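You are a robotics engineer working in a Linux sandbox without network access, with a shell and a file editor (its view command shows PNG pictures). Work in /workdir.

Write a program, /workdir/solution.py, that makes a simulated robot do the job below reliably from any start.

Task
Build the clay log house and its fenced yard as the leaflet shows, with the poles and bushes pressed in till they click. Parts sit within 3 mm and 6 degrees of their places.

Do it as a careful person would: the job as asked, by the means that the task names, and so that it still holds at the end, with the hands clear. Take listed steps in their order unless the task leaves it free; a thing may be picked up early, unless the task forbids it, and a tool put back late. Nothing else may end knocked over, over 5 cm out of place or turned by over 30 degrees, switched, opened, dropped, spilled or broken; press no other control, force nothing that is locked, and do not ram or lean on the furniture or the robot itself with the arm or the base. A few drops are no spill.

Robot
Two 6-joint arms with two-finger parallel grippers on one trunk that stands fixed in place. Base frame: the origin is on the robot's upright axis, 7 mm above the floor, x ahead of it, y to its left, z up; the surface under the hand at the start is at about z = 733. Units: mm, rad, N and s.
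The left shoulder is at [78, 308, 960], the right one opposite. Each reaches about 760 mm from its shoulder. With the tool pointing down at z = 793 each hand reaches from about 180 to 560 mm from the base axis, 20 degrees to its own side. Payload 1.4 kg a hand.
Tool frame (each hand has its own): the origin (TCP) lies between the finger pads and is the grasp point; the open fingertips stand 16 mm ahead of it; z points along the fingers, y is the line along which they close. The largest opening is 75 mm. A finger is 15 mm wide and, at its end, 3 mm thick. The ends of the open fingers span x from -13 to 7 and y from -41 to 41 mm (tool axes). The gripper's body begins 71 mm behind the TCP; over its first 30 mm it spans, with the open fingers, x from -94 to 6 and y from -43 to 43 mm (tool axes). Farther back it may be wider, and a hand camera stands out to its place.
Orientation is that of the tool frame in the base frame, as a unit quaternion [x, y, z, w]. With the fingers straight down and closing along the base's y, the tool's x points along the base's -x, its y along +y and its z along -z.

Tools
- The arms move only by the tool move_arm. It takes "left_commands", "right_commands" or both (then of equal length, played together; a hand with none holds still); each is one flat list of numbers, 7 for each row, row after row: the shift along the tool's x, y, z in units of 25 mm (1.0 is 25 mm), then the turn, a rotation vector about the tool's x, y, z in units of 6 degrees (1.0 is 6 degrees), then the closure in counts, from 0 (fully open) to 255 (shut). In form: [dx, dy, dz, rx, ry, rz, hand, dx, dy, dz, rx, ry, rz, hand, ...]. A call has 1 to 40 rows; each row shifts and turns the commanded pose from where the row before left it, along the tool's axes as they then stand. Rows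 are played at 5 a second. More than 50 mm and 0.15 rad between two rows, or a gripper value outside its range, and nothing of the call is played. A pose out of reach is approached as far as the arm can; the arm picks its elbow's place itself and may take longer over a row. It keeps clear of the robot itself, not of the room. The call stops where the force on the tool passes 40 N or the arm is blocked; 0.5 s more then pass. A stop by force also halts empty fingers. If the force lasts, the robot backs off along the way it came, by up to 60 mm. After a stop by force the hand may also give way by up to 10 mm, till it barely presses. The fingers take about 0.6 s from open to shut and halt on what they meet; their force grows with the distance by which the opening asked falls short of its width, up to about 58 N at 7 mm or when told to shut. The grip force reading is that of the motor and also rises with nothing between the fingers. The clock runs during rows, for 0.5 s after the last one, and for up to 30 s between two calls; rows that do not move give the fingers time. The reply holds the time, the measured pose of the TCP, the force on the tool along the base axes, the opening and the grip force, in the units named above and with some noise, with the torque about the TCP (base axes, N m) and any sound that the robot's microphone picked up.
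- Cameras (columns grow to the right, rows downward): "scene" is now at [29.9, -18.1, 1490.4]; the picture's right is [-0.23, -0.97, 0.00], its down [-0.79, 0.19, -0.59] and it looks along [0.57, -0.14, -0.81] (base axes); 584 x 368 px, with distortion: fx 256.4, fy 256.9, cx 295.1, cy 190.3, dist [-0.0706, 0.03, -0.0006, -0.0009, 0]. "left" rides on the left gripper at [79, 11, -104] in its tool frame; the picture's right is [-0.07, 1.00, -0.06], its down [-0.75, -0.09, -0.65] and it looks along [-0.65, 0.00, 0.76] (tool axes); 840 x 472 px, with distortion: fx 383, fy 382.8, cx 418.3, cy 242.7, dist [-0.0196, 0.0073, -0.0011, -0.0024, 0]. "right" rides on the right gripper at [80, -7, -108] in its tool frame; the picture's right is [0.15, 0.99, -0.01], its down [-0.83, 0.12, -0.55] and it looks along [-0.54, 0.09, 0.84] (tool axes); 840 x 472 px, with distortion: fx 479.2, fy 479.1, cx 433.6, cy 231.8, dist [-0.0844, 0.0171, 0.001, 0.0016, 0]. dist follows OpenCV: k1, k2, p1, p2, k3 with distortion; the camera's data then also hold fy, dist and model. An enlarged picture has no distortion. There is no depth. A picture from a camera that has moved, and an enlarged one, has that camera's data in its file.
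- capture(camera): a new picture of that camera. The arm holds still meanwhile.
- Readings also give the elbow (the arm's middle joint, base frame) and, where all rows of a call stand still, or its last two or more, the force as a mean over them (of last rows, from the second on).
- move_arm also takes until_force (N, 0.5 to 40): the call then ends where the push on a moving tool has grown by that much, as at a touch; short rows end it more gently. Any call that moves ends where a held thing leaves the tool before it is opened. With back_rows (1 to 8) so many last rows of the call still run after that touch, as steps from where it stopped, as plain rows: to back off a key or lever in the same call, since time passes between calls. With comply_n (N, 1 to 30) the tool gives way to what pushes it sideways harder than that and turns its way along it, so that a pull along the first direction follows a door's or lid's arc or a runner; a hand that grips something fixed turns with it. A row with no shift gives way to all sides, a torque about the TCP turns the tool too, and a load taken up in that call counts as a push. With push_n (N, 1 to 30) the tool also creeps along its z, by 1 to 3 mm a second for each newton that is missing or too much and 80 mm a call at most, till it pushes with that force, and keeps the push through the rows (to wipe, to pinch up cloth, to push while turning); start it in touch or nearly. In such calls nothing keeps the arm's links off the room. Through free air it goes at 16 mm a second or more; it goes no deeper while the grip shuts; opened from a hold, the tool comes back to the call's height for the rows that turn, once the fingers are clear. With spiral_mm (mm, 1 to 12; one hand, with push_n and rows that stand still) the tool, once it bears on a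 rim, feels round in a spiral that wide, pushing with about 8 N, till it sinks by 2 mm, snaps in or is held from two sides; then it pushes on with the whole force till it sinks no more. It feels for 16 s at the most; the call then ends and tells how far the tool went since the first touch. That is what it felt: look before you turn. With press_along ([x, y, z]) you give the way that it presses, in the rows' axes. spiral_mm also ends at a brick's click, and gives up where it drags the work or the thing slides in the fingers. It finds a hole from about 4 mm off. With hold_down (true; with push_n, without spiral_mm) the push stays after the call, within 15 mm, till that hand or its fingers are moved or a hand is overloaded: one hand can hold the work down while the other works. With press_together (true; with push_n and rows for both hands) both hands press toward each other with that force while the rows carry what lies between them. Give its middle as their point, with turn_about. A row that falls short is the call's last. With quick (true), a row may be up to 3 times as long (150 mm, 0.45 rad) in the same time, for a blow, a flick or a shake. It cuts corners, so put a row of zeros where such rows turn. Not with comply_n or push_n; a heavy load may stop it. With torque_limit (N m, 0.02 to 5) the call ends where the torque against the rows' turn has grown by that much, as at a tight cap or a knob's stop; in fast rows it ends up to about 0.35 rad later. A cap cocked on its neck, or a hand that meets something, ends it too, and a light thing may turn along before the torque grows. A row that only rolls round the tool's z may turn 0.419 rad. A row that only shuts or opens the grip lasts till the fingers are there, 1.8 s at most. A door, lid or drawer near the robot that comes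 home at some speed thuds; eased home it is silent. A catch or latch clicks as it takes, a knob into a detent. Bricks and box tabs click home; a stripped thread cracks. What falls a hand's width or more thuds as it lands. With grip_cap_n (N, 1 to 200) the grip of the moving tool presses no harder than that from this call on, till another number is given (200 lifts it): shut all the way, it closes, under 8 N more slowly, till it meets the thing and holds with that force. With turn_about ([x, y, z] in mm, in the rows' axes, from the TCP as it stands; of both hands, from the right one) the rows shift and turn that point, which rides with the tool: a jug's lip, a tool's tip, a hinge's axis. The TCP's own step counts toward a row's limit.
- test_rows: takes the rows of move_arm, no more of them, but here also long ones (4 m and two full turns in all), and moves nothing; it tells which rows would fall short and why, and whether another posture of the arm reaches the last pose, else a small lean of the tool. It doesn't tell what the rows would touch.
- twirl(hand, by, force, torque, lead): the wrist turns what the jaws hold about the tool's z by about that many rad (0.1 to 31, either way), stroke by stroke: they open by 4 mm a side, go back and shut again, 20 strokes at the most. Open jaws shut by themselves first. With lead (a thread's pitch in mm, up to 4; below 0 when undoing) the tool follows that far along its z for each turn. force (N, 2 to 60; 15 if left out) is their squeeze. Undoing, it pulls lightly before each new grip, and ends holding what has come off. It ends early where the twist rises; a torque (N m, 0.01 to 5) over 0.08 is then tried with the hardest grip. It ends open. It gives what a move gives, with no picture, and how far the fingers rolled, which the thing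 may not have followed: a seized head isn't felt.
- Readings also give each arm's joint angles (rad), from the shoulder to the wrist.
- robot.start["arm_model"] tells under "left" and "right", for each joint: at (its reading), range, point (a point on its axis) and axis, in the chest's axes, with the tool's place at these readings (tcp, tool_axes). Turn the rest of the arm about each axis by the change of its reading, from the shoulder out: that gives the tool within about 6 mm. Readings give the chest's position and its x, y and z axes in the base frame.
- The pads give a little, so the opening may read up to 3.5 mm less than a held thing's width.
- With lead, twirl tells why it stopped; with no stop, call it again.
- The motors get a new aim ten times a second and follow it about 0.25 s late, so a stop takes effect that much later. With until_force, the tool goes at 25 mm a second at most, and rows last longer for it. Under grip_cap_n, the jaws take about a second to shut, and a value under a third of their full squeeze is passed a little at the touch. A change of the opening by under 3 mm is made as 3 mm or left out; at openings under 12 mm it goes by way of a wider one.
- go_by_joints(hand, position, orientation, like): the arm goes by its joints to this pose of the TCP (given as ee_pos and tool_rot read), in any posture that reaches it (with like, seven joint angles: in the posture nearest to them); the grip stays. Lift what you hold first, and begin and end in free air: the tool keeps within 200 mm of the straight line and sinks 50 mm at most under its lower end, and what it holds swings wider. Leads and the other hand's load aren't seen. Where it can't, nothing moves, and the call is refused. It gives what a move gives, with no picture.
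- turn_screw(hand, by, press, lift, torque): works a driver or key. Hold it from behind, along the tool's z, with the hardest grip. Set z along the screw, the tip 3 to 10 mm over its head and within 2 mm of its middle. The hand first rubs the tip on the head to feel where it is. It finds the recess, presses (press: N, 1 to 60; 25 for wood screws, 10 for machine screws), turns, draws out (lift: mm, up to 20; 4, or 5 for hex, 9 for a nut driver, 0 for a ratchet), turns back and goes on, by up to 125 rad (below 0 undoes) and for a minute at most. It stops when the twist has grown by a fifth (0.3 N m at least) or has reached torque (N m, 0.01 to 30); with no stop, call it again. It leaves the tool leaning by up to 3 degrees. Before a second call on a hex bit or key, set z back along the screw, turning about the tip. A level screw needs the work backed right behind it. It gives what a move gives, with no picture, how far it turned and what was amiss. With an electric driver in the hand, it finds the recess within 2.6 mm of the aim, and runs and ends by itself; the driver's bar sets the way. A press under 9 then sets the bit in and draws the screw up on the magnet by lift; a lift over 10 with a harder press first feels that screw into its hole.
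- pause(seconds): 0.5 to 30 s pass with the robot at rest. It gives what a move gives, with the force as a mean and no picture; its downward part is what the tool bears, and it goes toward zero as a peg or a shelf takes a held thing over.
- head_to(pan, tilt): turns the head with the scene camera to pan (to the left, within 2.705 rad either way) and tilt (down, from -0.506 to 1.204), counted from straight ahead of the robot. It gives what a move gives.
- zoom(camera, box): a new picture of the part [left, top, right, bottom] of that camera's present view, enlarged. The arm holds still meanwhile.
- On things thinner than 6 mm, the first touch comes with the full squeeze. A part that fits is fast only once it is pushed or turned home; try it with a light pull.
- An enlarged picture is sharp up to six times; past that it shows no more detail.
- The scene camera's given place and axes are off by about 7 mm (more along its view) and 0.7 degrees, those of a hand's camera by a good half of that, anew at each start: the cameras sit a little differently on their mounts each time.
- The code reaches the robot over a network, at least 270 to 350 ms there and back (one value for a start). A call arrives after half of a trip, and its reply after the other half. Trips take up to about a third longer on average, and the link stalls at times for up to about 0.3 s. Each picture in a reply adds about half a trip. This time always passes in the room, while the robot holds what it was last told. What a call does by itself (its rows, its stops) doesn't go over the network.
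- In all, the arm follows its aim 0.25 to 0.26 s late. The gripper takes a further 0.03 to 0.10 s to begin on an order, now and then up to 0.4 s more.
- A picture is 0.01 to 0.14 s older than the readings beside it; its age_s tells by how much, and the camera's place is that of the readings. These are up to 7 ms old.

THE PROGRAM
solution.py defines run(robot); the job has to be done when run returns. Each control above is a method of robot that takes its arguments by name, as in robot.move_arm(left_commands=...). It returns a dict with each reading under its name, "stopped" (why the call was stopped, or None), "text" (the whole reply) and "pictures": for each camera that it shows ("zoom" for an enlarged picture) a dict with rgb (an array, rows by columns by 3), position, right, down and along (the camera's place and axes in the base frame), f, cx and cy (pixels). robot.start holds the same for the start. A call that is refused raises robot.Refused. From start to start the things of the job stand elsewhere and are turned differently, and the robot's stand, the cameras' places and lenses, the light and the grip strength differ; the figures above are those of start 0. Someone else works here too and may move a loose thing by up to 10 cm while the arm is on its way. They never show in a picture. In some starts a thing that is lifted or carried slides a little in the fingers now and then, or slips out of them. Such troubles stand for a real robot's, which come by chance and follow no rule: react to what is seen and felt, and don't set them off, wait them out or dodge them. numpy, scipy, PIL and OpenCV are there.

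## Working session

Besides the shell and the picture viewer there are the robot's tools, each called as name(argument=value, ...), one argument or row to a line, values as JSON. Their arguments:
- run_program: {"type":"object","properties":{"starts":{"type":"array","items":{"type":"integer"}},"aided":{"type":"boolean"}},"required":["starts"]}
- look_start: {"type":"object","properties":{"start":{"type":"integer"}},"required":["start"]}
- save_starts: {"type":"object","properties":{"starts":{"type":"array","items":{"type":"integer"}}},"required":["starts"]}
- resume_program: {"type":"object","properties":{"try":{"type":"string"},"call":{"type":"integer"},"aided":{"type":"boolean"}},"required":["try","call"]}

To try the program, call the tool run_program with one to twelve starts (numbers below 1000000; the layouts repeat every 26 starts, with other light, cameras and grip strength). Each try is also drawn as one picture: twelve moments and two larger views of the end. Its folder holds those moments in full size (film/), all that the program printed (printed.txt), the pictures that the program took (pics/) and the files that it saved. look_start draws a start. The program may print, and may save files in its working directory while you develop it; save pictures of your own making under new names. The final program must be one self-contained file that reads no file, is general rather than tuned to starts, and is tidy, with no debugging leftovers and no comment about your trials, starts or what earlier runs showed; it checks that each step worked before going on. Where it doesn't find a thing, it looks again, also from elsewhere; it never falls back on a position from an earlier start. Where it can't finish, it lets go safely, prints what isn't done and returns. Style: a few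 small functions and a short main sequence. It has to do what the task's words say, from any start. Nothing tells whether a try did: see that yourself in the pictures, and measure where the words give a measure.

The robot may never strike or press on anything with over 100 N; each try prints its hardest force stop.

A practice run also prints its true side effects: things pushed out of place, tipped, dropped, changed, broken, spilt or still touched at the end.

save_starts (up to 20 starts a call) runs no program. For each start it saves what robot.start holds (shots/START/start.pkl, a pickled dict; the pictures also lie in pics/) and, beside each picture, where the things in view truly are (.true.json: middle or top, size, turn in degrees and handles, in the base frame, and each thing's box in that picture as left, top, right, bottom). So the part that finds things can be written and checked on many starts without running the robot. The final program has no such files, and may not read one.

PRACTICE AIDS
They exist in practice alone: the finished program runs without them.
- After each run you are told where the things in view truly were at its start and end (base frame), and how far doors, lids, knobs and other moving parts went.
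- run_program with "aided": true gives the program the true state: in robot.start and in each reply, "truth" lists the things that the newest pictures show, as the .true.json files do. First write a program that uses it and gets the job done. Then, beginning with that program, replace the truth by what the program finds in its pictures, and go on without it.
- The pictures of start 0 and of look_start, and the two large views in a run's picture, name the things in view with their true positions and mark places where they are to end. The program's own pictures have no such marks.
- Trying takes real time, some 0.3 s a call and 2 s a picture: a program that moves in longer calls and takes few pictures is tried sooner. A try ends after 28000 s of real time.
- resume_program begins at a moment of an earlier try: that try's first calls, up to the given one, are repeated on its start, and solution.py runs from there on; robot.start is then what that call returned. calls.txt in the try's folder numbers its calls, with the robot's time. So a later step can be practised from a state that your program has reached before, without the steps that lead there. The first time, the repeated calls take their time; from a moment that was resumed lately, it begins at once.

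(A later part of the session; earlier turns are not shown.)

```bash
cd /workdir && cat src/g_plans.py
```

```text
# ---------------------------------------------------------------- keeping clear

FACETS = unit(np.array([(x, y, z) for x, y, z in product((-3, 0, 3), (-3, 0, 3), (-4, 0, 4))
                        if 0 < np.count_nonzero((x, y, z)) < 3], float))


@lru_cache(None)
def extents(kind):
    return (np.vstack(pieces_of(kind, np.eye(4))) @ FACETS.T).max(0)


@lru_cache(None)
def hand_balls(opening):
    """Middles and radii of balls that fill the fingers, the gripper's body and the camera."""
    balls = [(-44, 0, -140, 45), (*CAMERA, 30), (35, 0, -125, 25), *product((-62, -26), (-32, 32), [-100], [36])]
    for z, side in product((14.5, 11, 7, 2, -4, -11, -19, -28, -38, -50), (-1, 1)):
        radius, back = np.interp(z, (-60, 16), (12.5, 1.5)), np.interp(z, (-60, -32, 16), (-94, -50, -6))
        balls += [(x, side * (opening / 2 + radius), z, radius) for x in np.linspace(back + radius, 7 - radius, 5)]
    return np.array(balls)


def arm_balls(arm, angles, *openings):
    balls, links = np.vstack([hand_balls(round(opening)) for opening in openings]), arm.links(angles)
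    limbs, elbow = np.insert(np.linspace(links[:-1], links[1:], 5)[1:].reshape(-1, 3), 3, 45, 1), (*links[1], 82)
    return np.vstack([np.c_[apply(arm.forward(angles), balls[:, :3]), balls[:, 3]], limbs, elbow])


def hand_pieces(tool, width):
    """The fingers and the gripper's body, for hiding in pictures."""
    finger = np.vstack([block((back, 7), (0, thick), (z,)) for back, thick, z in ((-7, 3, 16), (-50, 17, -32))])
    root = np.vstack([finger[4:], block((-94, 7), (0, 28), (-60, -75))])
    jaws = [(piece + (0, width / 2 + 0.5, 0)) * (1, side, 1) for piece in (finger, root) for side in (-1, 1)]
    return [apply(tool, piece) for piece in (*jaws, block((-94, 6), (-45, 45), (-71, -110)))]


def cut_off(piece, heights):
    """What of a convex piece lies over a plane, given its corners' heights over that."""
    over, under = heights > 0, heights <= 0
    shares = heights[over, None] / (heights[over, None] - heights[under])
    return np.vstack([piece[over], *piece[over, None] + shares[..., None] * (piece[under] - piece[over, None])])


def screens(thing, others, eye):
    """What of the other things may stand between a thing and an eye."""
    corners, eye, found = np.vstack(pieces_of(thing.kind, np.eye(4))), apply(inv(thing.pose), eye), []
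    for piece, axis in product(all_pieces(others), np.vstack([np.eye(3), -np.eye(3)])):
        level = (corners @ axis).max()
        heights = apply(inv(thing.pose), piece) @ axis - level
        if eye @ axis > level and heights.max() > 0:
            found.append(cut_off(piece, heights))
    return found


def gap_between(balls, others):
    return (norm(balls[:, None, :3] - others[:, :3], axis=2) - balls[:, 3:] - others[:, 3]).min(1)


class Obstacles:
    """Things, each wrapped in a few planes; they may be taken to give by some mm."""

    def __init__(self, things, left_out=None, give=0):
        self.planes = np.array([np.c_[FACETS, give - extents(thing.kind)] @ inv(thing.pose)
                                for thing in things if thing is not left_out])

    def gaps(self, points):
        return (self.planes @ np.insert(points, 3, 1, 1).T).max(1).min(0)

    def clearance(self, balls):
        """The least gap to any ball; the large ones have to keep farther off."""
        return (self.gaps(balls[:, :3]) - 1.25 * balls[:, 3]).min()

    def bear(self, part):
        """Whether a part touches something without being sunk in it."""
        return bool(self.gaps(np.vstack(part.pieces)).min() < 7 and (self.gaps(part.points + (0, 0, 4)) < -1).mean() < 0.3)


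# ---------------------------------------------------------------- choosing grips

GRIPS = {  # thickness, height of the fingertips, and their places along the part
    'lower side wall': (11, 18, (0, -15, 15)), 'window wall': (11, 10, (0, -15, 15)), 'gable': (11, 38, (0, -14, 14)),
    'plain end wall': (11, 19, (0, -20, 20)), 'doorway wall': (11, 19, (-21, 21)), 'door': (6, 11, (0,)),
    'short fence': (6.4, 9, (0,)), 'long fence': (6.4, 6, (-11, 11)), 'pole': (12, 36, (0,)), 'dowel': (4, 22, (0,)),
    'beam': (10, 1.5, (0, -10, 10)), 'roof half': (12, 49.5, (0, -10, 10)), 'bush': (22, 12, (0,))}
ALONG, UPWARD = turn('z', 90), turn('x', 90)
PINCHES = {  # more places for the fingers, to lift a part that has fallen over and to pass it on; they close along y
    'lower side wall': [(spot @ UPWARD, 36) for spot in pair(17, 0, 18)],
    'window wall': [(spot @ UPWARD, 27) for spot in pair(17, 0, 13.5)],
    **dict.fromkeys(('plain end wall', 'doorway wall'), [(spot @ UPWARD, 36) for spot in pair(24, 0, 18)]),
    'gable': [(shift(z=31) @ UPWARD, 62), *((spot, 11) for spot in pair(28, 0, 18))],
    'door': [(shift(z=-3) @ ALONG, 20), (shift(z=19) @ ALONG, 20), (shift(z=9) @ UPWARD, 34)],
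    'short fence': [(shift(z=12) @ ALONG, 47), *((spot @ UPWARD, 39) for spot in pair(19, 0, 11.5))],
    'long fence': [(spot @ UPWARD, width) for x, z, width in ((36, 11.5, 39), (12, 15.5, 24)) for spot in pair(x, 0, z)],
    'pole': [(shift(z=z), 12) for z in (9, 26)],
    'beam': [(spot, 10) for spot in pair(28, 0, 5)],
    'roof half': [(spot, width) for side in (-1, 1) for middle in [shift(0, side * 36, 21) @ turn('x', -side * 37)]
                  for spot, width in ((middle @ ALONG, 50), (middle @ UPWARD, 5))],
    'bush': [(BALL_MIDDLE @ turn('z', yaw), 22) for yaw in range(0, 180, 30)]}
ROUND, CLICKING, LYING = ('pole', 'bush', 'dowel'), ('pole', 'bush'), ('beam', 'roof half', 'bush')
PITCHES = (-30, -20, -10, 0, 10, 20, 30, 38, 46, 53)
DOOR_PITCHES = (10, 13, 16)  # at which the fingers fit between the dowels


class Grip:
    """The tool's pose in a part's frame, the width that it holds, and how much less sure it is than the best."""

    def __init__(self, pose, width, cost, spare=16):
        self.pose, self.width, self.opening, self.cost = pose, width, min(width + spare, 75), cost

    @cached_property
    def narrow(self):
        """The same with the fingers opened less, for tight places."""
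        return Grip(self.pose, self.width, self.cost + 5, 6)

    @cached_property
    def headroom(self):
        """How far the fingertips stay above the part's foot."""
        return apply(self.pose, block((-6, 7), (-self.width / 2 - 3, self.width / 2 + 3), [16]))[:, 2].min()


def fingers_at(spot, yaw, pitch, beyond=0):
    """The tool's pose when it comes from above at this yaw and pitch, with the fingertips so far beyond a spot."""
    return spot @ turn('z', yaw) @ turn('y', -pitch) @ DOWN @ shift(z=beyond - 16)


def backed(tool, distance):
    """The pose from which the fingers come to this one: from above if they slide in that way, or else from behind."""
    return shift(z=distance) @ tool if abs(tool[2, 1]) < 0.2 and tool[2, 2] < -0.5 else tool @ shift(z=-distance)


Hold = namedtuple('Hold', 'cost arm grip part pose')  # an arm with a grip on a part that is in this pose


@lru_cache(None)
def grips_for(kind):
    width, height, offsets = GRIPS[kind]
    if kind == 'bush':
        return [Grip(fingers_at(inv(ball_lying()) @ shift(z=height), yaw, pitch, 3.8) @ shift(x=-1.8), width, 0)
                for yaw in range(0, 360, 15) for pitch in PITCHES]
    grips = [Grip(fingers_at(turn('z', yaw) @ shift(offset, 0, height + abs(pitch) / 12), 0, pitch), width, rank)
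             for yaw in range(0, 360, 30 if kind in ROUND else 180)
             for pitch in (DOOR_PITCHES if kind == 'door' else PITCHES) for rank, offset in enumerate(offsets)]
    if kind == 'roof half':
        grips += [Grip(fingers_at(shift(0, y, 42 - 0.75 * abs(y)), yaw, pitch), 50, 8 + abs(y) / 10)
                  for y, yaw, pitch in product((-30, 0, 30), (-90, 90), PITCHES)]
    return grips


@lru_cache(None)
def any_grips(kind):
    """The grips and the pinches, wide and narrow."""
    pinches = [Grip(fingers_at(spot, yaw, pitch, 4.5 - 2.5 * abs(np.sin(np.radians(2 * pitch)))), width, 1)
               for (spot, width), yaw, pitch in product(PINCHES[kind], (0, 180), range(-180, 180, 15))]
    body = np.insert(marks(kind), 3, 2.5, 1)
    grips = grips_for(kind) + [grip for grip in pinches if gap_between(body, finger_balls(grip)).min() > 0]
    return grips + [grip.narrow for grip in grips]


@lru_cache(None)
def finger_balls(grip):
    """The room that a hand takes up on its way to a grip."""
    balls = hand_balls(round(grip.opening))
    return np.vstack([np.c_[apply(grip.pose @ shift(z=-back), balls[:, :3]), balls[:, 3]] for back in (0, 40)])


def turns_of(kind, pose):
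    """The poses that come to the same as this one."""
    return [pose @ turn('z', yaw) for yaw in range(0, 360, 30 if kind in ROUND else 360 if kind == 'roof half' else 180)]


def from_above(tool, leaning=22):
    return tool[2, 2] < -0.5 and abs(tool[2, 1]) < np.sin(np.radians(leaning))


def awkwardness(arm, kind, pose, grip, obstacles, leaning=22):
    """How hard it is to come down to a grip on a part in this pose; infinite where it cannot be done."""
    tool = pose @ grip.pose
    poses, (pitch, lean) = [tool, backed(tool, 50)], np.degrees(np.arcsin(-tool[2, :2].clip(-1, 1)))
    slack = arm.slack(tool) if from_above(tool, leaning) else -1
    cramped = 0
    if kind in CLICKING and np.isclose(pose[2, 2], 1):  # the command for a firm push lies nearer to the trunk
        slack, cramped = min(slack, apply(tool, CAMERA)[0] - 255), max(0, 5 - grip.headroom)
    if slack < 0 or cramped > 2 or arm.slack(poses[1]) < 0:
        return np.inf
    there, before = (arm.inverse(pose) for pose in poses)
    balls = np.vstack([arm_balls(arm, there, grip.width, grip.opening), arm_balls(arm, before, grip.opening)])
    clearance = obstacles.clearance(balls + (0, 0, 4, 0))
    if clearance < 1:
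        return np.inf
    return max(0, 25 - slack) / 5 + max(0, 5 - clearance) + cramped + ((pitch - 8) / 25) ** 2 + abs(lean) / 5


def cheapest_first(options):
    return sorted((option for option in options if option[0] < np.inf), key=lambda option: option[0])


def all_holds(arms, part, grips=grips_for):
    """Every arm with every grip; after repeated setbacks their costs are varied, so that others get their turn."""
    setbacks = max(0, arms[0].scene.setbacks - 1)
    lots = np.random.default_rng(setbacks)
    return [Hold(grip.cost + setbacks * lots.random(), arm, grip, part, part.pose) for arm in arms for grip in grips(part.kind)]


def carried(holds, poses, obstacles, leaning=22):
    """Those of the holds that also work with the part in one of these poses, the easiest first."""
    found = []
    for hold in holds:
        costs = [awkwardness(hold.arm, hold.part.kind, pose, hold.grip, obstacles, leaning) for pose in poses]
        found.append(hold._replace(cost=hold.cost + min(costs), pose=poses[np.argmin(costs)]))
    return cheapest_first(found)


def takings(arms, things, part, grips=grips_for, give=0):
    """The holds by which a part can be lifted from where it is; a lying one only seems to be sunk in the ground."""
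    obstacles, lowest = Obstacles(things, part, give), min(np.vstack(part.pieces), key=lambda point: point[2])
    sunk = np.clip(arms[0].scene.support(lowest) - lowest[2], 0, 7) * (part.pose[2, 2] < 0.5)
    if obstacles.gaps(np.vstack([part.points + (0, 0, height) for height in (16, 30, 45)])).min() < -3:
        return []
    return carried(all_holds(arms, part, grips), [shift(z=sunk) @ part.pose], obstacles, 22 if part.kind in ROUND else 50)


def moves(arms, things, parts, targets):
    """The ways to take one of the parts to one of the targets, the easiest first."""
    return cheapest_first(chain(*(carried(takings(arms, things, part), targets, Obstacles(things, part))
                                  for part in parts)))


MEETINGS = np.array([shift(x, y, 970) @ turn('z', yaw) @ turn('x', roll)
                     for roll, x, y, yaw in product((0, -35, 35), (430, 340), (0, -130, 130), range(0, 360, 15))])


@lru_cache(None)
def meeting_slacks(arm, grip):
    return np.array([min(arm.slack(tool), arm.slack(backed(tool, 50)), 40) if tool[2, 2] < 0.3 and tool[0, 2] > -0.5 else 0
                     for tool in MEETINGS @ grip.pose])


def meeting(holds, obstacles):
    """A pose of the part in which two hands can have these holds on it at once, or None."""
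    def apart(balls):
        return gap_between(*(some * (1, 1, 1, 1.2) for some in balls)).min() > 3

    if apart(finger_balls(hold.grip) for hold in holds):
        slacks = np.minimum(*(meeting_slacks(hold.arm, hold.grip) for hold in holds))
        for _, pose in best_first(zip(slacks[slacks > 15], MEETINGS[slacks > 15]))[:9:4]:
            balls = [np.vstack([arm_balls(arm, arm.inverse(backed(pose @ grip.pose, back)), opening)
                                for back, opening in ((0, grip.opening), (25, grip.opening), (50, 75))])
                     for _, arm, grip, *_ in holds]
            if apart(balls) and obstacles.clearance(np.vstack(balls)) > 10:
                return pose
    return None


def passings(holds, onward, obstacles):
    """Ways to pass a part from one of the holds to an onward one, the easiest first; that one has the meeting's pose."""
    for hold, other in sorted(product(holds, onward), key=lambda two: two[0].cost + two[1].cost):
        giving = hold._replace(grip=hold.grip.narrow)
        if hold.arm is not other.arm and (pose := meeting((giving, other), obstacles)) is not None:
            yield hold, other._replace(pose=pose)


def way_across(arms, holds, seats, obstacles):
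    """The first passing from hand to hand on a way from one of the holds to a seat, or None. A bush is too small."""
    if not holds or holds[0].part.kind == 'bush':
        return None
    onward = carried(all_holds(arms, holds[0].part), seats, obstacles)
    for passing in passings(holds, onward, obstacles):
        return passing
    between = [hold for hold in all_holds(arms, holds[0].part, any_grips) if hold.grip.cost < 5 and onward]
    return next((two for two in passings(holds[:12], between, obstacles) if any(passings(two[1:], onward, obstacles))), None)


# ---------------------------------------------------------------- choosing places

def footprint(things, ways=((0, 0),), margin=0):
    """The ground that things cover at these shifts and between them."""
    corners = np.vstack(all_pieces(things))[:, :2].astype(np.float32)
    offsets = np.array(ways)[:, None] + margin * FACETS[:, :2]
    return cv2.convexHull((cv2.convexHull(corners) + offsets.reshape(-1, 2)).reshape(-1, 2).astype(np.float32))


def overlap(ground, other, before=None):
    """Whether two pieces of ground overlap, or do so more than the first did before."""
    return cv2.intersectConvexConvex(ground, other)[0] > 150 + (before is not None and cv2.intersectConvexConvex(before, other)[0])


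def resting_places(scene, part, lanes, attitude=None):
    """Poses, each with a cost, in which a part lies free on the table or the yard rack, outside these lanes."""
    def corners(ground):
        return scene.plan.project(np.insert(ground[:, 0], 2, scene.height, 1)).round().astype(np.int32)

    free, found = (scene.table > scene.paper).astype(np.uint8), []
    others = [other for other in [scene.lawn, scene.racks[0], *scene.parts] if other is not part]
    for ground in [*lanes, *(footprint([other]) for other in others)]:
        cv2.fillConvexPoly(free, corners(ground), 0)
    cv2.polylines(free, [corners(footprint(scene.racks[1:]))], True, 0, 3)
    room = cv2.distanceTransform(free, cv2.DIST_L2, 3)
    spots = np.array(list(product(range(240, 600, 15), range(-600, 601, 15), [scene.height])))
    if attitude is None:
        attitude = ball_lying() if part.kind == 'bush' else np.eye(4)
    for yaw in range(0, 360, 30):
        rest = turn('z', yaw) @ attitude
        rooms = sample(room, scene.plan.project(spots[:, None] + apply(rest, marks(part.kind)) * (1, 1, 0))).min(1)
        costs = (45 - rooms).clip(0) / 8 + norm(spots - part.pose[:3, 3], axis=1) / 150
        found += [(cost, shift(*spot[:2], scene.support(spot)) @ rest) for cost, spot in zip(costs[rooms > 12], spots[rooms > 12])]
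    return cheapest_first(found)


def way_to_rest(holds, places, obstacles, onward=None):
    """The easiest way to lay a part down at one of the places, or None; from there one of the onward holds has to work."""
    best, holds = [], [hold for hold in holds if places and from_above(places[0][1] @ hold.grip.pose)]
    for cost, pose in places:
        if best and cost + holds[0].cost > best[0].cost - 3:
            break
        near = [[hold for hold in group if 170 < norm((pose[:3, 3] - hold.arm.shoulder)[:2]) < 520][:40]
                for group in (holds, onward or [])]
        there = carried(near[0], [pose], obstacles)[:1] if near[1] or not onward else []
        further = carried(near[1], [pose], obstacles) if there and onward else []
        if there and (further or not onward):
            cost += further[0].cost - onward[0].cost if onward else 0
            best = cheapest_first([*best, there[0]._replace(cost=there[0].cost + cost)])
    return best[0] if best else None


def overreach(arm, kind, pose, ways):
    """By how many mm a part is too far off for an arm, roughly, at each of these shifts."""
    sight = pose[:2, 3] + ways - arm.shoulder[:2]
    lengthwise = 0.7 if kind in ROUND else (unit(sight) @ pose[:2, 0]) ** 2
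    return norm(sight, axis=1) - 480 - 75 * lengthwise


def nearer(arms, thing):
    return min(arms, key=lambda arm: norm(thing.pose[:3, 3] - arm.shoulder))


def handy(scene, arm, kind, poses, others, limit):
    """Whether an arm holds a part with ease in one of these poses."""
    obstacles = Obstacles(scene.fixtures + others)
    return any(grip.cost + awkwardness(arm, kind, pose, grip, obstacles) < limit * 15 / scene.margin
               for grip in grips_for(kind) for pose in poses)


def lawn_ways(scene, arms):
    """Shifts of the lawn, the best first, each with its cost: the arms should reach the places of their parts."""
    ways = np.vstack([(0, 0), list(product(range(310, 450, 10), range(-140, 180, 10))) - scene.lawn.pose[:2, 3]])
    excess, house, fine = [np.full(len(ways), -scene.margin)], scene.house, True
    for kind, place in list(chain(*STEPS))[len(scene.built):]:
        pose = scene.lawn.pose @ place
        source = next((part for part in scene.parts if part.kind == kind == 'bush'), scene.racks[kind not in WALLS])
        excess += [overreach(nearer(arms, source), kind, pose, ways), 255 - pose[0, 3] - ways[:, 0]]
        fine = fine and handy(scene, nearer(arms, source), kind, turns_of(kind, pose), house, 1.5)
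        house.append(Thing(kind, pose))
    return rated_ways(ways, np.max(excess, 0) + scene.margin, fine)


def rack_ways(scene, arms, rack):
    """Shifts of a rack, the best first, each with its cost: its parts should come within reach."""
    ways, arm, parts = np.array(list(product(range(-200, 41, 10), range(-120, 121, 10)))), nearer(arms, rack), scene.riders(rack)
    points = apply(rack.pose @ shift(z=-RACK_TOP), marks('wall rack')) + np.insert(ways, 2, 0, 1)[:, None]
    overhang = (sample(1 - scene.table, scene.plan.project(points), 1) + (points[..., 0] < 215)).sum(1)
    swept = np.array([scene.paper_in(footprint([rack], [(0, 0), way])) for way in ways])
    ways = ways[(overhang <= overhang[~ways.any(1)]) & (swept < swept.min() + 800)]
    excess = [overreach(arm, part.kind, part.pose, ways) + scene.margin - 30 for part in parts]
    fine = all(handy(scene, arm, part.kind, [part.pose], [rack], 4) for part in parts)
    return rated_ways(ways, 2 * np.max([np.zeros(len(ways)), *excess], 0), fine)


def rated_ways(ways, excess, fine):
    """A board that is fine where it lies may stay at no cost; very short ways are left out."""
    lengths = norm(ways, axis=1)
    costs = np.where(lengths > 0, excess + lengths / 20 + 8, excess * (not fine))
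    return sorted((cost, tuple(way)) for cost, way in zip(costs, ways) if not 0 < norm(way) < 20)


def arrangement(scene, arms):
    """The shifts that bring the lawn and the racks within reach, in an order in which they do not meet."""
    def swept(board, *ways):
        return cv2.convexHull(np.vstack([grounds[board] + np.float32(way) for way in ways]))

    lawn, best, least = scene.lawn, [], np.inf
    grounds = {board: footprint([board]) for board in (lawn, *scene.racks)}
    options = {rack: rack_ways(scene, arms, rack) for rack in scene.racks}
    for total, way in lawn_ways(scene, arms):
        if total >= least:
            break
        moves = [(lawn, way)]
        for rack in scene.racks:
            for (cost, own), first in product(options[rack], (False, True)):
                beyond = own + 15 * unit(np.array(own))
                if not (any(way) and overlap(swept(lawn, 15 * unit(np.array(way)), way), swept(rack, own if first else (0, 0)))
                        or any(own) and overlap(swept(rack, beyond - own, beyond), swept(lawn, (0, 0) if first else way))):
                    moves.insert(0 if first else len(moves), (rack, own))
                    total += cost
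                    break
        if len(moves) == 3 and total < least:
            best, least = moves, total
    return [(board, np.array(way)) for board, way in best if any(way)]
```

```bash
cd /workdir && cat src/h_hands.py
```

```text
# ---------------------------------------------------------------- moving about, looking and taking

LOW_VIEWS = [*product((260, 320, 400, 480), (25, 35, 50))]  # the camera's distance and dip
HIGH_VIEWS = [*product((220, 280), (45, 60, 75)), (340, 35), (420, 35)]


class Hand(Arm):
    """An arm at work in the scene."""

    def __init__(self, robot, name):
        super().__init__(robot, name)
        self.scene = self.other = self.load = self.grip = None
        self.error = np.eye(4)  # takes the arm's poses to where its camera finds them, beside the lawn

    @property
    def tool(self):
        return self.error @ self.pose

    @property
    def held(self):
        return Thing(self.load.kind, self.tool @ self.load.pose)

    @property
    def true_grip(self):
        return Grip(inv(self.load.pose), self.grip.width, 0)

    @property
    def hold(self):
        slid = norm(untwist(self.load.pose @ self.grip.pose)) > 7
        return Hold(0, self, self.true_grip if slid else Grip(self.grip.pose, self.grip.width, 0), self.held, None)

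    def holding(self, pose):
        """The arm's pose that brings the load to this one."""
        return inv(self.error) @ pose @ inv(self.load.pose)

    def bulk(self):
        """The larger balls that fill the arm."""
        balls = arm_balls(self, self.angles, self.width)
        return balls[balls[:, 3] > 7]

    def room(self, angles, obstacles, others):
        """How far the arm and its load would stay from things and from the other arm."""
        balls = arm_balls(self, angles, self.width)
        apart = gap_between(balls[balls[:, 3] > 7], others).min()
        if self.load:
            balls = np.vstack([balls, np.insert(apply(self.forward(angles), self.load.points), 3, 0, 1)])
        return min(obstacles.clearance(balls), apart / 2.5 - 5, 4 * self.camera_room(angles) + 10)

    def detours(self, goal):
        """Lists of poses by way of which the tool may go to a goal, the plainest and lowest first."""
        out, back = [[end] * int(self.slack(end) > 0) for end in (self.pose, goal) @ shift(z=-70)]
        for between in [], [self.parked], out + back, [*out, self.parked, *back]:
            for level in self.scene.height + np.array([0, 120, 170, 230, 300, 380]):
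                up, over = [[shift(z=level - end[2, 3]) @ end] * int(end[2, 3] < level - 15) for end in (self.pose, goal)]
                yield up + between + over
        for (first, end), way in product((([], self.pose), ([], goal), ([self.parked], goal)), FACETS):
            if self.slack(aside := shift(*90 * way) @ end) > 0:
                yield [*first, aside]

    def route(self, goal):
        """The stops on the lowest clear way to a pose, or None."""
        obstacles, others, routes = Obstacles(self.scene.things), self.other.bulk(), []
        if self.slack(goal) < -25 or self.room(self.inverse(goal), obstacles, others) < -10:
            DBG('REFUSED', self.slack(goal), self.room(self.inverse(goal), obstacles, others))
            return None
        for detour in self.detours(goal):
            stops = np.clip([self.inverse(pose) for pose in (self.pose, *detour, goal)], JOINT_LOW + 0.06, JOINT_HIGH - 0.06)
            path = np.linspace(stops[:-1], stops[1:], 14, axis=1).reshape(-1, 6)
            rooms = np.array([self.room(angles, obstacles, others) for angles in path])
            ends = [rooms[k] - 3 + 60 * norm(path - path[k], axis=1) for k in (0, -1)]
            lack = max(0, (np.min(ends, 0).clip(max=25) - rooms).max())
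            if lack == 0 or rooms.min() > min(0, rooms[0] - 3):
                routes.append((lack + bool(self.load) * max(self.forward(stop)[2, 3] for stop in stops) / 25, stops[1:]))
            if lack == 0:
                break
        return cheapest_first(routes)[0][1] if routes else None

    def travel(self, *goals):
        """Goes to the first of these poses to which there is a way."""
        for goal in goals:
            stops = [] if norm(difference(goal, self.pose)) < 12 else self.route(goal)
            if stops is not None:
                for angles in stops:
                    self.jump(angles)
                return
        raise Stuck(f'the {self.name} arm finds no clear way')

    def park(self):
        self.travel(self.parked)

    def give_way(self):
        if not self.load:
            self.park()

    def viewpoints(self, thing, earlier, stands):
        """Poses from which the camera sees a thing well, and from another side than these earlier cameras."""
        points, middle, options = thing.points, thing.middle, []
        others = np.vstack([self.other.bulk() - (0, 0, depth, 0) for depth in (0, 50)])
        obstacles, blinds = Obstacles(self.scene.things), Obstacles(self.scene.things, thing)
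        fingers = arm_balls(self.other, self.other.angles, self.other.width)
        for (distance, dip), bearing in product(stands, range(-180, 180, 15)):
            pose = self.gazing(middle, distance, bearing, dip)
            if self.slack(pose) > 0 and self.room(self.inverse(pose), obstacles, others) > 25:
                eye = apply(pose, self.mount[:3, 3])
                sights = (points[:, None] + unit(eye - middle) * np.arange(12, distance, 14)[:, None]).reshape(-1, 3)
                gaps = gap_between(np.insert(sights, 3, 3, 1), fingers[fingers[:, 3] > 4])
                free = (np.minimum(blinds.gaps(sights), gaps).reshape(len(points), -1) > 0).all(1)
                alike = np.cos(np.radians([heading(middle - camera[:3, 3]) - bearing for camera in earlier]))
                options.append((5 * free.mean() - (3 + 0.7 * alike) @ alike ** 4 - distance / 200 - dip / 60
                                - 0.3 * norm(self.inverse(pose) - self.angles), pose))
        return [pose for _, pose in best_first(options)[:8]]

    def face(self, thing, earlier, stands):
        """Goes to a good viewpoint, or as near to one as it can."""
        with suppress(Stuck):
            self.travel(*self.viewpoints(thing, earlier, stands))

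    def picture(self, points):
        """A picture that takes in these points."""
        whole = View(None, self.lens, self.pose @ self.mount)
        pixels = whole.project(points).clip(0, 2 * self.lens[:2, 2])
        middle = whole.pose[:3, 3] + 200 * whole.ray((pixels.min(0) + pixels.max(0)) / 2)
        return self.look(middle, (np.ptp(pixels, axis=0) / (3.5, 2) + 1).max() / whole.scale(middle))

    def screened(self, view, thing, left_out=None):
        """The picture with the hands and whatever stands before a thing marked."""
        others = [other for other in self.scene.house[1:] + self.scene.parts if other not in (thing, left_out)]
        view.hide(screens(thing, others + self.scene.fixtures[1:2], view.pose[:3, 3])
                  + hand_pieces(view.pose @ inv(self.mount), self.width)
                  + hand_pieces(self.other.tool, self.other.width))
        return view

    def close_up(self, part, margin=25):
        return self.screened(self.picture(np.vstack(part.points[:, None] + margin * FACETS)), part)

    def lawn_view(self, thing):
        """A picture of a thing over the lawn, with the camera located by the lawn; None if that fails."""
        lawn = self.scene.lawn
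        view = self.picture(np.vstack([*thing.pieces, *lawn.pieces]))
        seen = lawn.seen_in(view)
        DBG(' lawn', self.name, None if seen is None else difference(seen, lawn.pose))
        if seen is None:
            return None
        if norm(difference(seen, lawn.pose)) > 12:
            self.scene.move(lawn, seen)
            raise Lost('the lawn has moved')
        self.error = lawn.pose @ inv(seen)
        view.pose = self.error @ view.pose
        return view

    def examine(self, part, grip):
        """Finds a part's exact pose from two sides, and stays before it."""
        least = 0.2 if part.kind in ('roof half', 'bush') or part is self.scene.latest else 0.36
        before, self.scene.latest = backed(part.pose @ grip.pose, 50), part
        self.other.give_way()
        self.face(part, [before @ self.mount], HIGH_VIEWS)
        views = [self.close_up(part)]
        self.travel(before)
        views.append(self.close_up(part))
        spread = np.sqrt(np.square([(6, 6, 2.5), (4, 4, 5)]) @ part.pose[:3, :3] ** 2).ravel()
        options = [located(views, Thing(part.kind, pose), spread, self.scene.support(part.middle))
                   for pose in ([part.pose] if self.other.load else either_way(part.kind, [part.pose]))]
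        score, found = max(options, key=lambda option: option[0] + 0.04 * (option is options[0]))
        if score < least * 0.93 ** self.scene.setbacks or doubles(found, self.scene.house):
            raise Lost(f'the {part.kind} is not where it was')
        part.pose = found.pose
        if part.kind == 'door' and not self.other.load:
            part.pose = knob_up(face_on(views, part.pose), part.pose)

    def seek(self, part):
        """Looks for a part that may have come to lie in any way, under or near its last place; tells if it is found."""
        drop, obstacles = part.middle[2] - self.scene.support(part.middle), Obstacles(self.scene.things, part)
        fallen, views = Thing(part.kind, shift(z=min(20 - drop, 0)) @ part.pose), []
        straight = [shift(z=-depth) @ part.pose for depth in np.arange(0, drop + 1, 20)]
        self.other.give_way()
        for _ in range(3):
            self.face(fallen, [view.pose for view in views], HIGH_VIEWS[3:])
            views.append(self.scene.balanced(self.close_up(fallen, 80)))
            options = [(0, None)]
            for view in views:
                view.hide(all_pieces(thing for thing in self.scene.house[1:] + self.scene.parts if thing is not part))
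            for pose in either_way(part.kind, straight + tumbled(views[-2:], fallen)) if views[1:] else []:
                guess = Thing(part.kind, pose)
                score, found = located([self.screened(view, guess, part) for view in views[-2:]], guess,
                                       (5, 5, 5, 8, 8, 8), self.scene.support(guess.middle))
                options += [(score * likelihood(found), found)] * obstacles.bear(found)
            score, found = best_first(options)[0]
            if views[1:]: SOUGHT(self, views[-2:], part, fallen, score, found)
            if score > 0.28:
                part.pose = levelled(found)
                return True
        return False

    def lower(self, tool, opening):
        """Brings the fingers to a pose."""
        self.other.give_way()
        self.travel(backed(tool, 50))
        self.opening = opening
        self.slide(backed(tool, 28), 8)
        self.settle(backed(tool, 28), (2, 2, 2 - 4 * min(tool[2, 2], 0), 2, 2, 2))
        self.slide(tool, 10)
        self.settle(tool, 1.5)

    def lift(self, goal):
        """Draws straight back to a pose, as far as the arm reaches."""
        with suppress(Stuck):
            self.slide(goal, 10)

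    def grasp(self, thing, grip):
        self.lower(thing.pose @ grip.pose, grip.opening)
        self.set_jaws(0)
        DBG('gripped', difference(self.pose, thing.pose @ grip.pose), self.width)
        if not -3 < self.width - grip.width < 3:
            thing.misses += self.width < 2
            raise Lost(f'the fingers miss the {thing.kind}')

    def take(self, part, grip, giver=None):
        self.grasp(part, grip)
        slip = untwist(inv(self.pose) @ part.pose @ grip.pose) * (1, 0, 1, 0, 1, 0)
        self.load, self.grip, self.error = Thing(part.kind, twist(slip) @ inv(grip.pose)), grip, np.eye(4)
        self.scene.parts.remove(part)
        if giver:
            giver.let_go()
            giver.park()
        else:
            self.lift(shift(z=60) @ self.pose)

    def lay_down(self, pose):
        self.error = np.eye(4)
        self.travel(self.holding(shift(z=50) @ pose))
        self.slide(self.holding(shift(z=10) @ pose), 10)
        self.settle(self.holding(shift(z=8) @ pose), (3, 3, 4, 2, 2, 3))
        self.slide(self.holding(pose), 4, (0, 0, -3))
        self.scene.latest = self.held
        self.scene.parts.append(self.scene.latest)
        self.let_go()

    def let_go(self):
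        self.load = None
        self.set_jaws(self.width + 14)
        self.lift(backed(self.pose, 50))
        self.set_jaws(75)


def likelihood(part):
    """A part most often comes to rest level, and seldom upside down."""
    return 1 + 0.12 * (abs(part.pose[2, :3]).max() > 0.98) - 0.35 * (part.pose[2, 2] < -0.9 and part.kind != 'bush')


def levelled(part):
    """A part's pose; a round one that lies on its side is turned about its axis till its y is level."""
    return part.pose @ turn('z', heading(-part.pose[2]) if part.kind in ROUND and part.pose[2, 2] < 0.95 else 0)


def crossing(sights, pose, middle, spread):
    """Where the middle of a part is, near a pose, by its poses in several views."""
    weight, pull = np.diag(1 / np.square(spread)), np.zeros(3)
    for view, sight in sights:
        ray = unit(apply(sight, middle) - view.pose[:3, 3]) @ pose[:3, :3]
        across = np.eye(3) - np.outer(ray, ray)
        weight, pull = weight + across, pull + across @ (apply(inv(pose) @ sight, middle) - middle)
    return shift(*apply(pose, middle + np.linalg.solve(weight, pull)) - apply(sight, middle)) @ sight


def tumbled(views, part):
    """Likely poses of a part that lies in any way, some way off."""
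    kind, middle, options = part.kind, marks(part.kind).mean(0), []
    if kind == 'bush':
        spots = [view.ground(view.pose[:3, 3] + view.ray(heart), part.middle[2]) for view in views
                 for heart in rose_hearts(view, part.middle, 150) if not sample(view.cover, [heart])]
        return distinct([((norm(spots - spot, axis=1) < 18).sum(), shift(*spot) @ inv(BALL_MIDDLE)) for spot in spots], 6)
    rolls = [0] if kind in ('pole', 'beam') else range(0, 360 if kind == 'roof half' else 181, 18)
    flat, leaning = attitudes(kind, FALLEN[kind], 5), attitudes(kind, product(range(-90, 91, 18), rolls), 10)
    poses = [shift(*part.middle - apply(rest, middle)) @ rest for rest in flat + leaning]
    for found in zip(*(sweep(view, kind, poses, 90, 2.5) for view in views)):
        scores, sights = zip(*found)
        pose = crossing(zip(views, sights), sights[0], middle, (40, 40, 40))
        misses = [norm(view.project(apply(pose, middle)) - view.project(apply(sight, middle))) / view.scale(part.middle)
                  for view, sight in zip(views, sights)]
        options.append((np.mean(scores) / (1 + (max(misses) / 8) ** 2), pose))
    return distinct(options[:len(flat)], 8) + distinct(options[len(flat):], 10)


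def located(views, part, spread, floor):
    """A part's pose from close pictures, with its score; it is known to about this spread along its own axes."""
    if part.kind != 'bush':
        return by_outline(views, part, spread, floor)
    sights = [bush_in(view, part.pose, spread[0]) for view in views]
    score, pose = best_first((min(2 * score, 0.6), pose) for score, pose in reversed(sights))[0]
    LOCATED(views, part, spread, floor, Thing('bush', pose), score, sights)
    return (score, Thing('bush', pose)) if score or len(views) == 1 else upturned_bush(views, (pose @ BALL_MIDDLE)[:3, 3])


def upturned_bush(views, middle):
    """A bush near a point that shows its peg and but few of its roses, with its score."""
    rests = [shift(*middle - (0, 0, 12)) @ turn('z', yaw) @ ball_lying(tilt)
             for yaw in range(0, 360, 15) for tilt in range(85, 180, 13)]
    scores = np.sum([[score for score, _ in sweep(view, 'upturned bush', rests, 16, 1)] for view in views], 0)
    score, found = by_outline(views, Thing('upturned bush', rests[scores.argmax()]), (6, 6, 6, 8, 8, 1), 0)
    hearts = sum(len(rose_hearts(view, found.middle, 15)) for view in views)
    return min(score, 0.35) * (hearts > 1), Thing('bush', found.pose)


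def by_outline(views, part, spread, floor):
    middle, spread = shift(*marks(part.kind).mean(0)), np.array(spread)
    foot = min(floor + 1 - part.pose[2, 3], middle[2, 3]) if part.pose[2, 2] > 0.9 else WHOLE
    axis = np.eye(6)[3 + spread[3:].argmax()] * spread
    turned = [part.pose @ middle @ twist(share * axis) @ inv(middle) for share in np.linspace(-2, 2, 7)]
    sights = [search(view, part.kind, turned, 16, 1, foot)[0][1] for view in views]
    guesses = [part.pose] + [crossing(chosen, part.pose, middle[:3, 3], spread[:3])
                             for chosen in [*zip(zip(views, sights)), zip(views, sights)]]
    options = [rated(views, part.kind, guess, spread / 2, foot, 0.3) for guess in guesses]
    odd = [norm(untwist(inv(part.pose) @ found.pose) / spread) for _, found in options]
    score, found = best_first((score / (1 + (off / 8) ** 2), found) for (score, found), off in zip(options, odd))[0]
    LOCATED(views, part, spread, floor, found, score, options)
    return score, found
```

```bash
cd /workdir && cat src/f_survey.py src/a_geometry.py
```

```text
# ---------------------------------------------------------------- what lies on the table

def colour_doubt(view, thing, foot):
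    """How far the colours within a thing's outline are from what they should be."""
    def area(pieces):
        return view.mask([apply(thing.pose, np.maximum(piece, (-np.inf, -np.inf, foot))) for piece in pieces])

    covered, doubts = view.cover.copy(), []
    for stuff, pieces in reversed(SHAPES[thing.kind].items()):
        colours = view.colours[cv2.erode(area(pieces), np.ones((3, 3))) > covered]
        covered |= area(pieces)
        if len(colours) < 60 * view.scale(thing.pose[:3, 3]) ** 2:
            continue
        tone, (greenest, reddest) = np.median(colours, 0), np.percentile(colours[:, 0], (3, 97))
        beside = TONES[stuff][0] if view.grass is None else (tone - view.grass)[::2]
        doubts.append(norm(beside - np.clip(beside, *TONES[stuff])))
        if stuff == 'roses' or thing.kind == 'window wall':
            motley = 0.6 if stuff == 'roses' else np.clip(4 * facing(view, thing.pose), 0.2, 0.6)
            doubts.append(max(0, motley - (reddest - greenest)))
        elif stuff == 'clay':
            doubts.append(max(0, (norm(colours - tone, axis=1) > 0.25).mean() - 0.08, tone[0] - greenest - 0.45))
        if thing.kind == 'doorway wall':
            gap = view.colours[area(logs(-11, 11, 0, 1, 2)) > cv2.dilate(covered, np.ones((3, 3)))]
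            doubts.append(0.5 * max(0, (norm(gap - tone, axis=1) < 0.2).sum() / (len(gap) + 10) - 0.4))
    return sum(doubts or [0.3])


def verge_doubt(views, pose):
    """How far a roof half lacks the moss on its ridge and on the verge at its x, where that should show best."""
    def redness(view, pieces):
        values = view.colours[view.mask([apply(pose, piece) for piece in pieces]) > view.cover][:, 0]
        return values.mean() if len(values) else np.nan

    (ridge, *verges), contrasts = roof_moss(), [-1]
    for view in views:
        eye = unit(apply(inv(pose), view.pose[:3, 3]))
        shown = [verge for verge in verges if eye @ (0, 0.6 * np.sign(verge[0, 1]), 0.8) > 0.25]
        bare, mossy = ([verge * (-1, 1, 1) for verge in shown], shown) if shown else (roof_slopes(), [ridge])
        contrasts.append(redness(view, bare) - redness(view, mossy))
    return max(0, 0.1 - np.nanmax(contrasts))


def facing(view, pose):
    """How squarely a camera looks at a part's face."""
    return abs(unit(apply(inv(pose), view.pose[:3, 3]))[1])


def face_on(views, pose):
    return max(views, key=lambda view: facing(view, pose))


def knob_up(view, pose):
    """A door's pose, turned end for end if its yellow knob shows below its middle."""
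    def shine(pose):
        face = 3 * np.sign(apply(inv(pose), view.pose[:3, 3])[1])
        _, green, blue = view.rgb[view.mask([apply(pose, block((-4, 4), [face], (11, 17)))]) > view.cover].T + 10.0
        return np.percentile(green - blue, 97) / np.median(green) if len(green) > 20 else 0

    turned = pose @ shift(z=18) @ turn('y', 180)
    return turned if facing(view, pose) > 0.4 and shine(turned) > max(shine(pose) + 0.3, 0.9) else pose


def rated(views, kind, guess, spread, foot=WHOLE, trust=0):
    """How well a part suits the pictures near a guess, and the part as fitted; in wrong colours it keeps the share trust."""
    score, pose = fit(views, kind, guess, spread, foot)
    thing = Thing(kind, pose)
    doubt = colour_doubt(face_on(views, pose), thing, foot) + (verge_doubt(views, pose) if kind == 'roof half' else 0)
    return score * (trust + (1 - trust) / (1 + (doubt / 0.15) ** 2)), thing


def table_colour(plan):
    """The colour round the boards, and how far each pixel is from them."""
    away = cv2.distanceTransform(1 - plan.cover, cv2.DIST_L2, 3)
    return np.median(plan.colours[abs(away - 40) < 30], 0), away


def paper_and_cloth(plan):
    """Marks what is as white as the leaflet, or blue, with the print between."""
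    far, hues = plan.rgb[:230, 400:1200, 2], plan.colours[..., :2]
    white = np.median(hues[:230, 400:1200][far >= np.percentile(far, 85)], 0)
    tints, wood = hues - white, table_colour(plan)[0][:2] - white
    pale = (tints[..., 0] < 0.06) & (tints[..., 1] > -0.1) & (tints @ wood < 0.4 * wood @ wood) & (plan.cover == 0)
    pale = cv2.morphologyEx(pale.astype(np.uint8), cv2.MORPH_OPEN, np.ones((7, 7)))
    return cv2.dilate(cv2.morphologyEx(pale, cv2.MORPH_CLOSE, np.ones((81, 81))), np.ones((9, 9)))


def table_top(plan):
    """Marks the table, as far as it has the colour that it has round the boards."""
    wood, away = table_colour(plan)
    alike = (norm(blur(plan.colours, 3) - wood, axis=2) < 0.09) & (away < 280)
    alike = cv2.morphologyEx(alike.astype(np.uint8), cv2.MORPH_OPEN, np.ones((15, 15))) | (away < 30)
    labels = cv2.connectedComponents(alike)[1]
    corners = cv2.convexHull(np.argwhere(labels == np.median(labels[away == 0]))[:, ::-1].astype(np.int32))
    return cv2.fillConvexPoly(np.zeros_like(plan.cover), corners, 1)


def find_room_wall(plan, height):
    """The wall that rises at the table's left edge."""
    ahead, across = np.mgrid[-200:200:8, 370:800:2]
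    best = (0.04, 800, 0)
    for slope in np.arange(-0.4, 0.4, 0.008):
        points = np.dstack([500 + ahead, np.minimum(across + slope * ahead, 795), np.full(ahead.shape, height)])
        strips = sample(plan.colours, plan.project(points))
        steps = np.percentile(norm(strips[:, 3:] - strips[:, :-3], axis=2), 20, axis=0)
        best = max(best, (steps.max(), across[0, steps.argmax() + 1], slope))
    return Thing('room wall', shift(500, best[1], height) @ turn('z', heading((1, best[2]))))


def find_rack(plan, kind, height):
    turns = range(0, 180 if kind == 'wall rack' else 360, 2)
    rough = search(plan, kind, [shift(480, 0, height) @ turn('z', yaw) for yaw in turns], 700, 3)[0][1]
    poses = [rough @ turn('z', flip + yaw / 2) for flip in (0, 180) for yaw in range(-4, 5)]
    return Thing(kind, search(plan, kind, poses, 8)[0][1])


def rims(plan, racks):
    """Marks the edges of the racks and of the slots, which look like those of a part."""
    areas = [plan.mask([piece]) for piece in racks[0].pieces + racks[1].pieces[:1]]
    return np.max([cv2.morphologyEx(area, cv2.MORPH_GRADIENT, np.ones((6, 6))) for area in areas], 0)


def rack_near(view, rack):
    """A rack's pose, not far from where it is thought to be, or None."""
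    score, pose = search(view, rack.kind, [rack.pose @ turn('z', yaw / 2) for yaw in range(-50, 51)], 50)[0]
    DBG(' rack', score, difference(pose, rack.pose))
    return pose if score > 0.3 else None


def seated(plan, kind, seat, foot):
    """How well a part of this kind fills a seat in a rack, and that part. A wall may slide along its slot and lean."""
    def astray(pose):
        return abs((inv(seat) @ pose)[1, 3]) / 50

    play, spread = (16, (4, 1, 0.5, 4, 0.5, 1)) if kind in WALLS else (2, (1, 1, 0.5, 1, 1, 1))
    sights = sweep(plan, kind, [seat @ turn('x', spread[3] * lean) for lean in range(-4, 5)], play, 1.5, foot)
    score, part = rated([plan], kind, max(sights, key=lambda sight: sight[0] - astray(sight[1]))[1], spread, foot)
    return score * (1 - astray(part.pose) - abs(part.pose[2, 1]) / 2), part


def distinct(options, count):
    """The poses of the best few options that are unlike one another."""
    kept = []
    for _, pose in best_first(options):
        if len(kept) < count and all(norm(difference(pose, other)) > 22 for other in kept):
            kept.append(pose)
    return kept


def either_way(kind, poses):
    """The poses, and those with nearly the same outline: a roof half turned round, a lying fence or pole end for end."""
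    if kind == 'roof half':
        return poses + [pose @ turn('z', 180) for pose in poses]
    reversal = shift(z=marks(kind)[:, 2].max()) @ DOWN
    return poses + [pose @ reversal for pose in poses if kind in ('short fence', 'long fence', 'pole') and pose[2, 2] < 0.7]


def find_loose(plan, kind, rests, height):
    """The likeliest place where a part of this kind lies about in one of these poses, with its score."""
    found = []
    for x, y in product(range(250, 740, 160), range(-560, 700, 160)):
        found += search(plan, kind, [shift(x, y, height + 6) @ rest for rest in rests], 85, 2)[:2]
    return best_first(rated([plan], kind, pose, (5, 5, 6, 4, 4, 5)) for pose in either_way(kind, distinct(found, 10)))[0]


def doubles(part, things):
    """Whether a find is but one of these things, found once more."""
    return any(thing.kind == part.kind and norm(thing.middle - part.middle) < 17 for thing in things)


class Scene:
    """What is known of the table: the lawn with what is built on it, the racks and the parts that still wait."""

    def __init__(self, head, hands, lawn):
        self.head, self.hands, self.lawn = head, hands, lawn
        self.height = lawn.pose[2, 3] - LAWN_THICKNESS
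        self.built, self.racks, self.parts, self.table = [], [], [], 0
        self.latest, self.phantoms = None, []  # the part last dealt with; finds that a closer look has disproved
        self.setbacks, self.margin = 0, 15  # in the present step; by how many mm things should lie within reach
        self.fixtures = [Thing('table', shift(z=self.height)), Thing('trunk', np.eye(4)), Thing('neck', np.eye(4))]

    @property
    def house(self):
        dowels = [('dowel', shift(*foot)) for foot in DOWELS]
        return [self.lawn] + [Thing(kind, self.lawn.pose @ place) for kind, place in dowels + self.built]

    @property
    def things(self):
        return self.fixtures + self.house + self.racks + self.parts

    @property
    def missing(self):
        known = [kind for kind, _ in self.built] + [part.kind for part in self.parts]
        known += [hand.load.kind for hand in self.hands if hand.load]
        return list((Counter(KIT) - Counter(known)).elements())

    def support(self, points, inset=0):
        """The height of the table or the board under each point; a board counts from so many mm within its edge."""
        rises = [thickness * (abs(apply(inv(board.pose), points))[..., :2] + inset < HALVES[board.kind]).all(-1)
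                 for board, thickness in zip([self.lawn, *self.racks], (LAWN_THICKNESS, RACK_TOP, RACK_TOP))]
        return self.height + np.max(rises, 0)

    def paper_in(self, ground):
        """How many square mm of paper or cloth lie on a piece of ground."""
        return cv2.countNonZero(self.plan.mask([np.insert(ground[:, 0], 2, self.height, 1)]) & self.paper)

    def riders(self, board):
        return [part for part in self.parts if (abs(apply(inv(board.pose), part.middle))[:2] < HALVES[board.kind]).all()]

    def move(self, board, pose):
        """Notes that a board has gone to another place, with what is on it."""
        change = shift(z=(board.pose - pose)[2, 3]) @ upright(pose) @ inv(board.pose)
        for thing in [*self.riders(board), board]:
            thing.pose = change @ thing.pose

    def track(self, board):
        """Looks where a board is now."""
        for times in (4.5, 3):
            view = self.head.look(board.pose[:3, 3], times)
            view.hide(all_pieces(self.house + self.fixtures[1:2]))
            seen = board.seen_in(view) if board is self.lawn else rack_near(view, board)
            if seen is not None:
                return self.move(board, seen)
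        raise Lost(f'the {board.kind} is not in sight')

    def survey(self, kept=()):
        """Finds the boards anew, and the parts except these."""
        self.track(self.lawn)
        self.racks, self.parts = [], list(kept)
        self.read(self.head.plan(self.height))
        SURVEYED(self)

    def read(self, plan):
        self.fixtures[3:] = self.fixtures[3:] or [find_room_wall(plan, self.height)]
        for kind in SEATS:
            plan.hide(all_pieces(self.house + self.racks))
            self.racks.append(find_rack(plan, kind, self.height))
        plan.hide(all_pieces(self.house + self.racks))
        self.plan, self.paper = plan, paper_and_cloth(plan)
        self.table = self.table | table_top(plan)
        plan.grass = np.median(plan.colours[plan.mask(self.lawn.pieces) > plan.mask(all_pieces(self.house[1:]))], 0)
        self.gather(plan, ['roof half'], self.paper, False)
        self.gather_seated(plan, 0.25, self.phantoms)
        self.gather(plan, STANDING, self.paper, False)
        self.gather(plan, FALLEN, self.paper, True)
        self.gather_seated(plan, 0.08, [])

    def balanced(self, view):
        """The picture with the lawn's colour, which is carried over from the plan by what both show."""
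        points = np.array(list(product(range(200, 750, 6), range(-700, 700, 6), [self.height])))
        own, model = [sample(some.colours, some.project(points)) for some in (view, self.plan)]
        view.grass = self.plan.grass + np.median((own - model)[sample(view.rgb, view.project(points)).any(1)], 0)
        return view

    def gather_seated(self, plan, least, barred):
        """Looks for the missing parts in the racks' seats; a find needs this score and may not be a barred one."""
        plan.hide(all_pieces(self.house + self.parts + self.fixtures[1:2]))
        known, options = list(self.parts), [seated(plan, kind, rack.pose @ seat, RACK_TOP + 1 - seat[2, 3])
                                            for rack in self.racks for kinds, seat in SEATS[rack.kind]
                                            for kind in kinds if kind in self.missing]
        for score, part in best_first(options):
            free = all(norm((part.middle - other.middle)[:2]) > (17 if other in known else 35) for other in self.parts)
            if score > least and free and part.kind in self.missing and not doubles(part, barred):
                self.parts.append(part)
                DBG(' seated', part.kind, score, np.degrees(np.arccos(min(1, part.pose[2, 2]))))

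    def gather(self, plan, kinds, ignored, fallen):
        """Looks for the missing parts of these kinds anywhere in a plan, standing or fallen over."""
        for kind in kinds:
            rests = attitudes(kind, FALLEN[kind], 6) if fallen else [turn('z', yaw) for yaw in STANDING[kind]]
            while kind in self.missing:
                plan.hide(all_pieces(self.house[fallen:] + self.parts + self.phantoms + self.fixtures[1:2]))
                plan.cover |= ignored | rims(plan, self.racks)
                score, part = find_loose(plan, kind, rests, self.height)
                DBG(' loose', kind, fallen, score, part.middle)
                if score < (0.5 if kind in WALLS and not fallen else 0.17):
                    break
                if kind == 'bush':
                    part.pose = shift(*(part.pose @ BALL_MIDDLE)[:3, 3] - (0, 0, 12)) @ ball_lying()
                self.bed(plan, part)
                (self.phantoms if doubles(part, self.house + self.parts) else self.parts).append(part)

    def bed(self, plan, part):
        """Moves a part along the line of sight onto the table, and then onto any board that is in its way there."""
        for inset in (np.inf, 4):
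            points = np.vstack(part.pieces)
            rise = (self.support(points, inset) - points[:, 2]).max()
            part.pose[:3, 3] = plan.ground(part.pose[:3, 3], part.pose[2, 3] + rise)

"""Builds the clay log house and its fenced yard, in the leaflet's order.

The head camera finds the lawn and the parts. The lawn's speckles then serve as the target that calibrates both
arms and that ties each close picture to the work. One hand carries a part, the other watches it from the side.
Lengths are in mm, joint angles in rad, other angles in degrees. Poses are 4 x 4 matrices.
"""
from collections import Counter, namedtuple
from contextlib import suppress
from functools import cached_property, lru_cache
from itertools import chain, permutations, product

import cv2
import numpy as np
from numpy.linalg import inv, norm
from scipy.optimize import least_squares
from scipy.spatial.transform import Rotation


class Trouble(Exception):
    """A step did not work out."""


class Lost(Trouble):
    """Something is not where it was thought to be."""


class Stuck(Trouble):
    """The arms have no way to do a step."""


# ---------------------------------------------------------------- poses

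def shift(x=0.0, y=0.0, z=0.0):
    pose = np.eye(4)
    pose[:3, 3] = x, y, z
    return pose


def turn(axis, degrees):
    i, j = {'x': (1, 2), 'y': (2, 0), 'z': (0, 1)}[axis]
    pose, angle = np.eye(4), np.radians(degrees)
    pose[i, i] = pose[j, j] = np.cos(angle)
    pose[j, i], pose[i, j] = np.sin(angle), -np.sin(angle)
    return pose


def twist(vector):
    """The pose that a shift and a rotation vector stand for."""
    pose = shift(*vector[:3])
    pose[:3, :3] = cv2.Rodrigues(np.radians(vector[3:6]))[0]
    return pose


def untwist(pose):
    return np.r_[pose[:3, 3], np.degrees(Rotation.from_matrix(pose[:3, :3]).as_rotvec())]


def apply(pose, points):
    return np.asarray(points, float) @ pose[:3, :3].T + pose[:3, 3]


def nudged(pose, vector):
    """The pose, shifted and turned about its own origin along the outer axes."""
    return shift(*pose[:3, 3]) @ twist(vector) @ shift(*-pose[:3, 3]) @ pose


def difference(pose, other):
    """The nudge that takes other to pose."""
    return np.r_[pose[:3, 3] - other[:3, 3], untwist(pose @ inv(other))[3:]]


def heading(vector):
    return np.degrees(np.arctan2(vector[1], vector[0]))


def upright(pose):
    return shift(*pose[:3, 3]) @ turn('z', heading(pose[:, 0]))


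def unit(vectors):
    return vectors / np.maximum(norm(vectors, axis=-1, keepdims=True), 1e-9)


DOWN = turn('y', 180)
```

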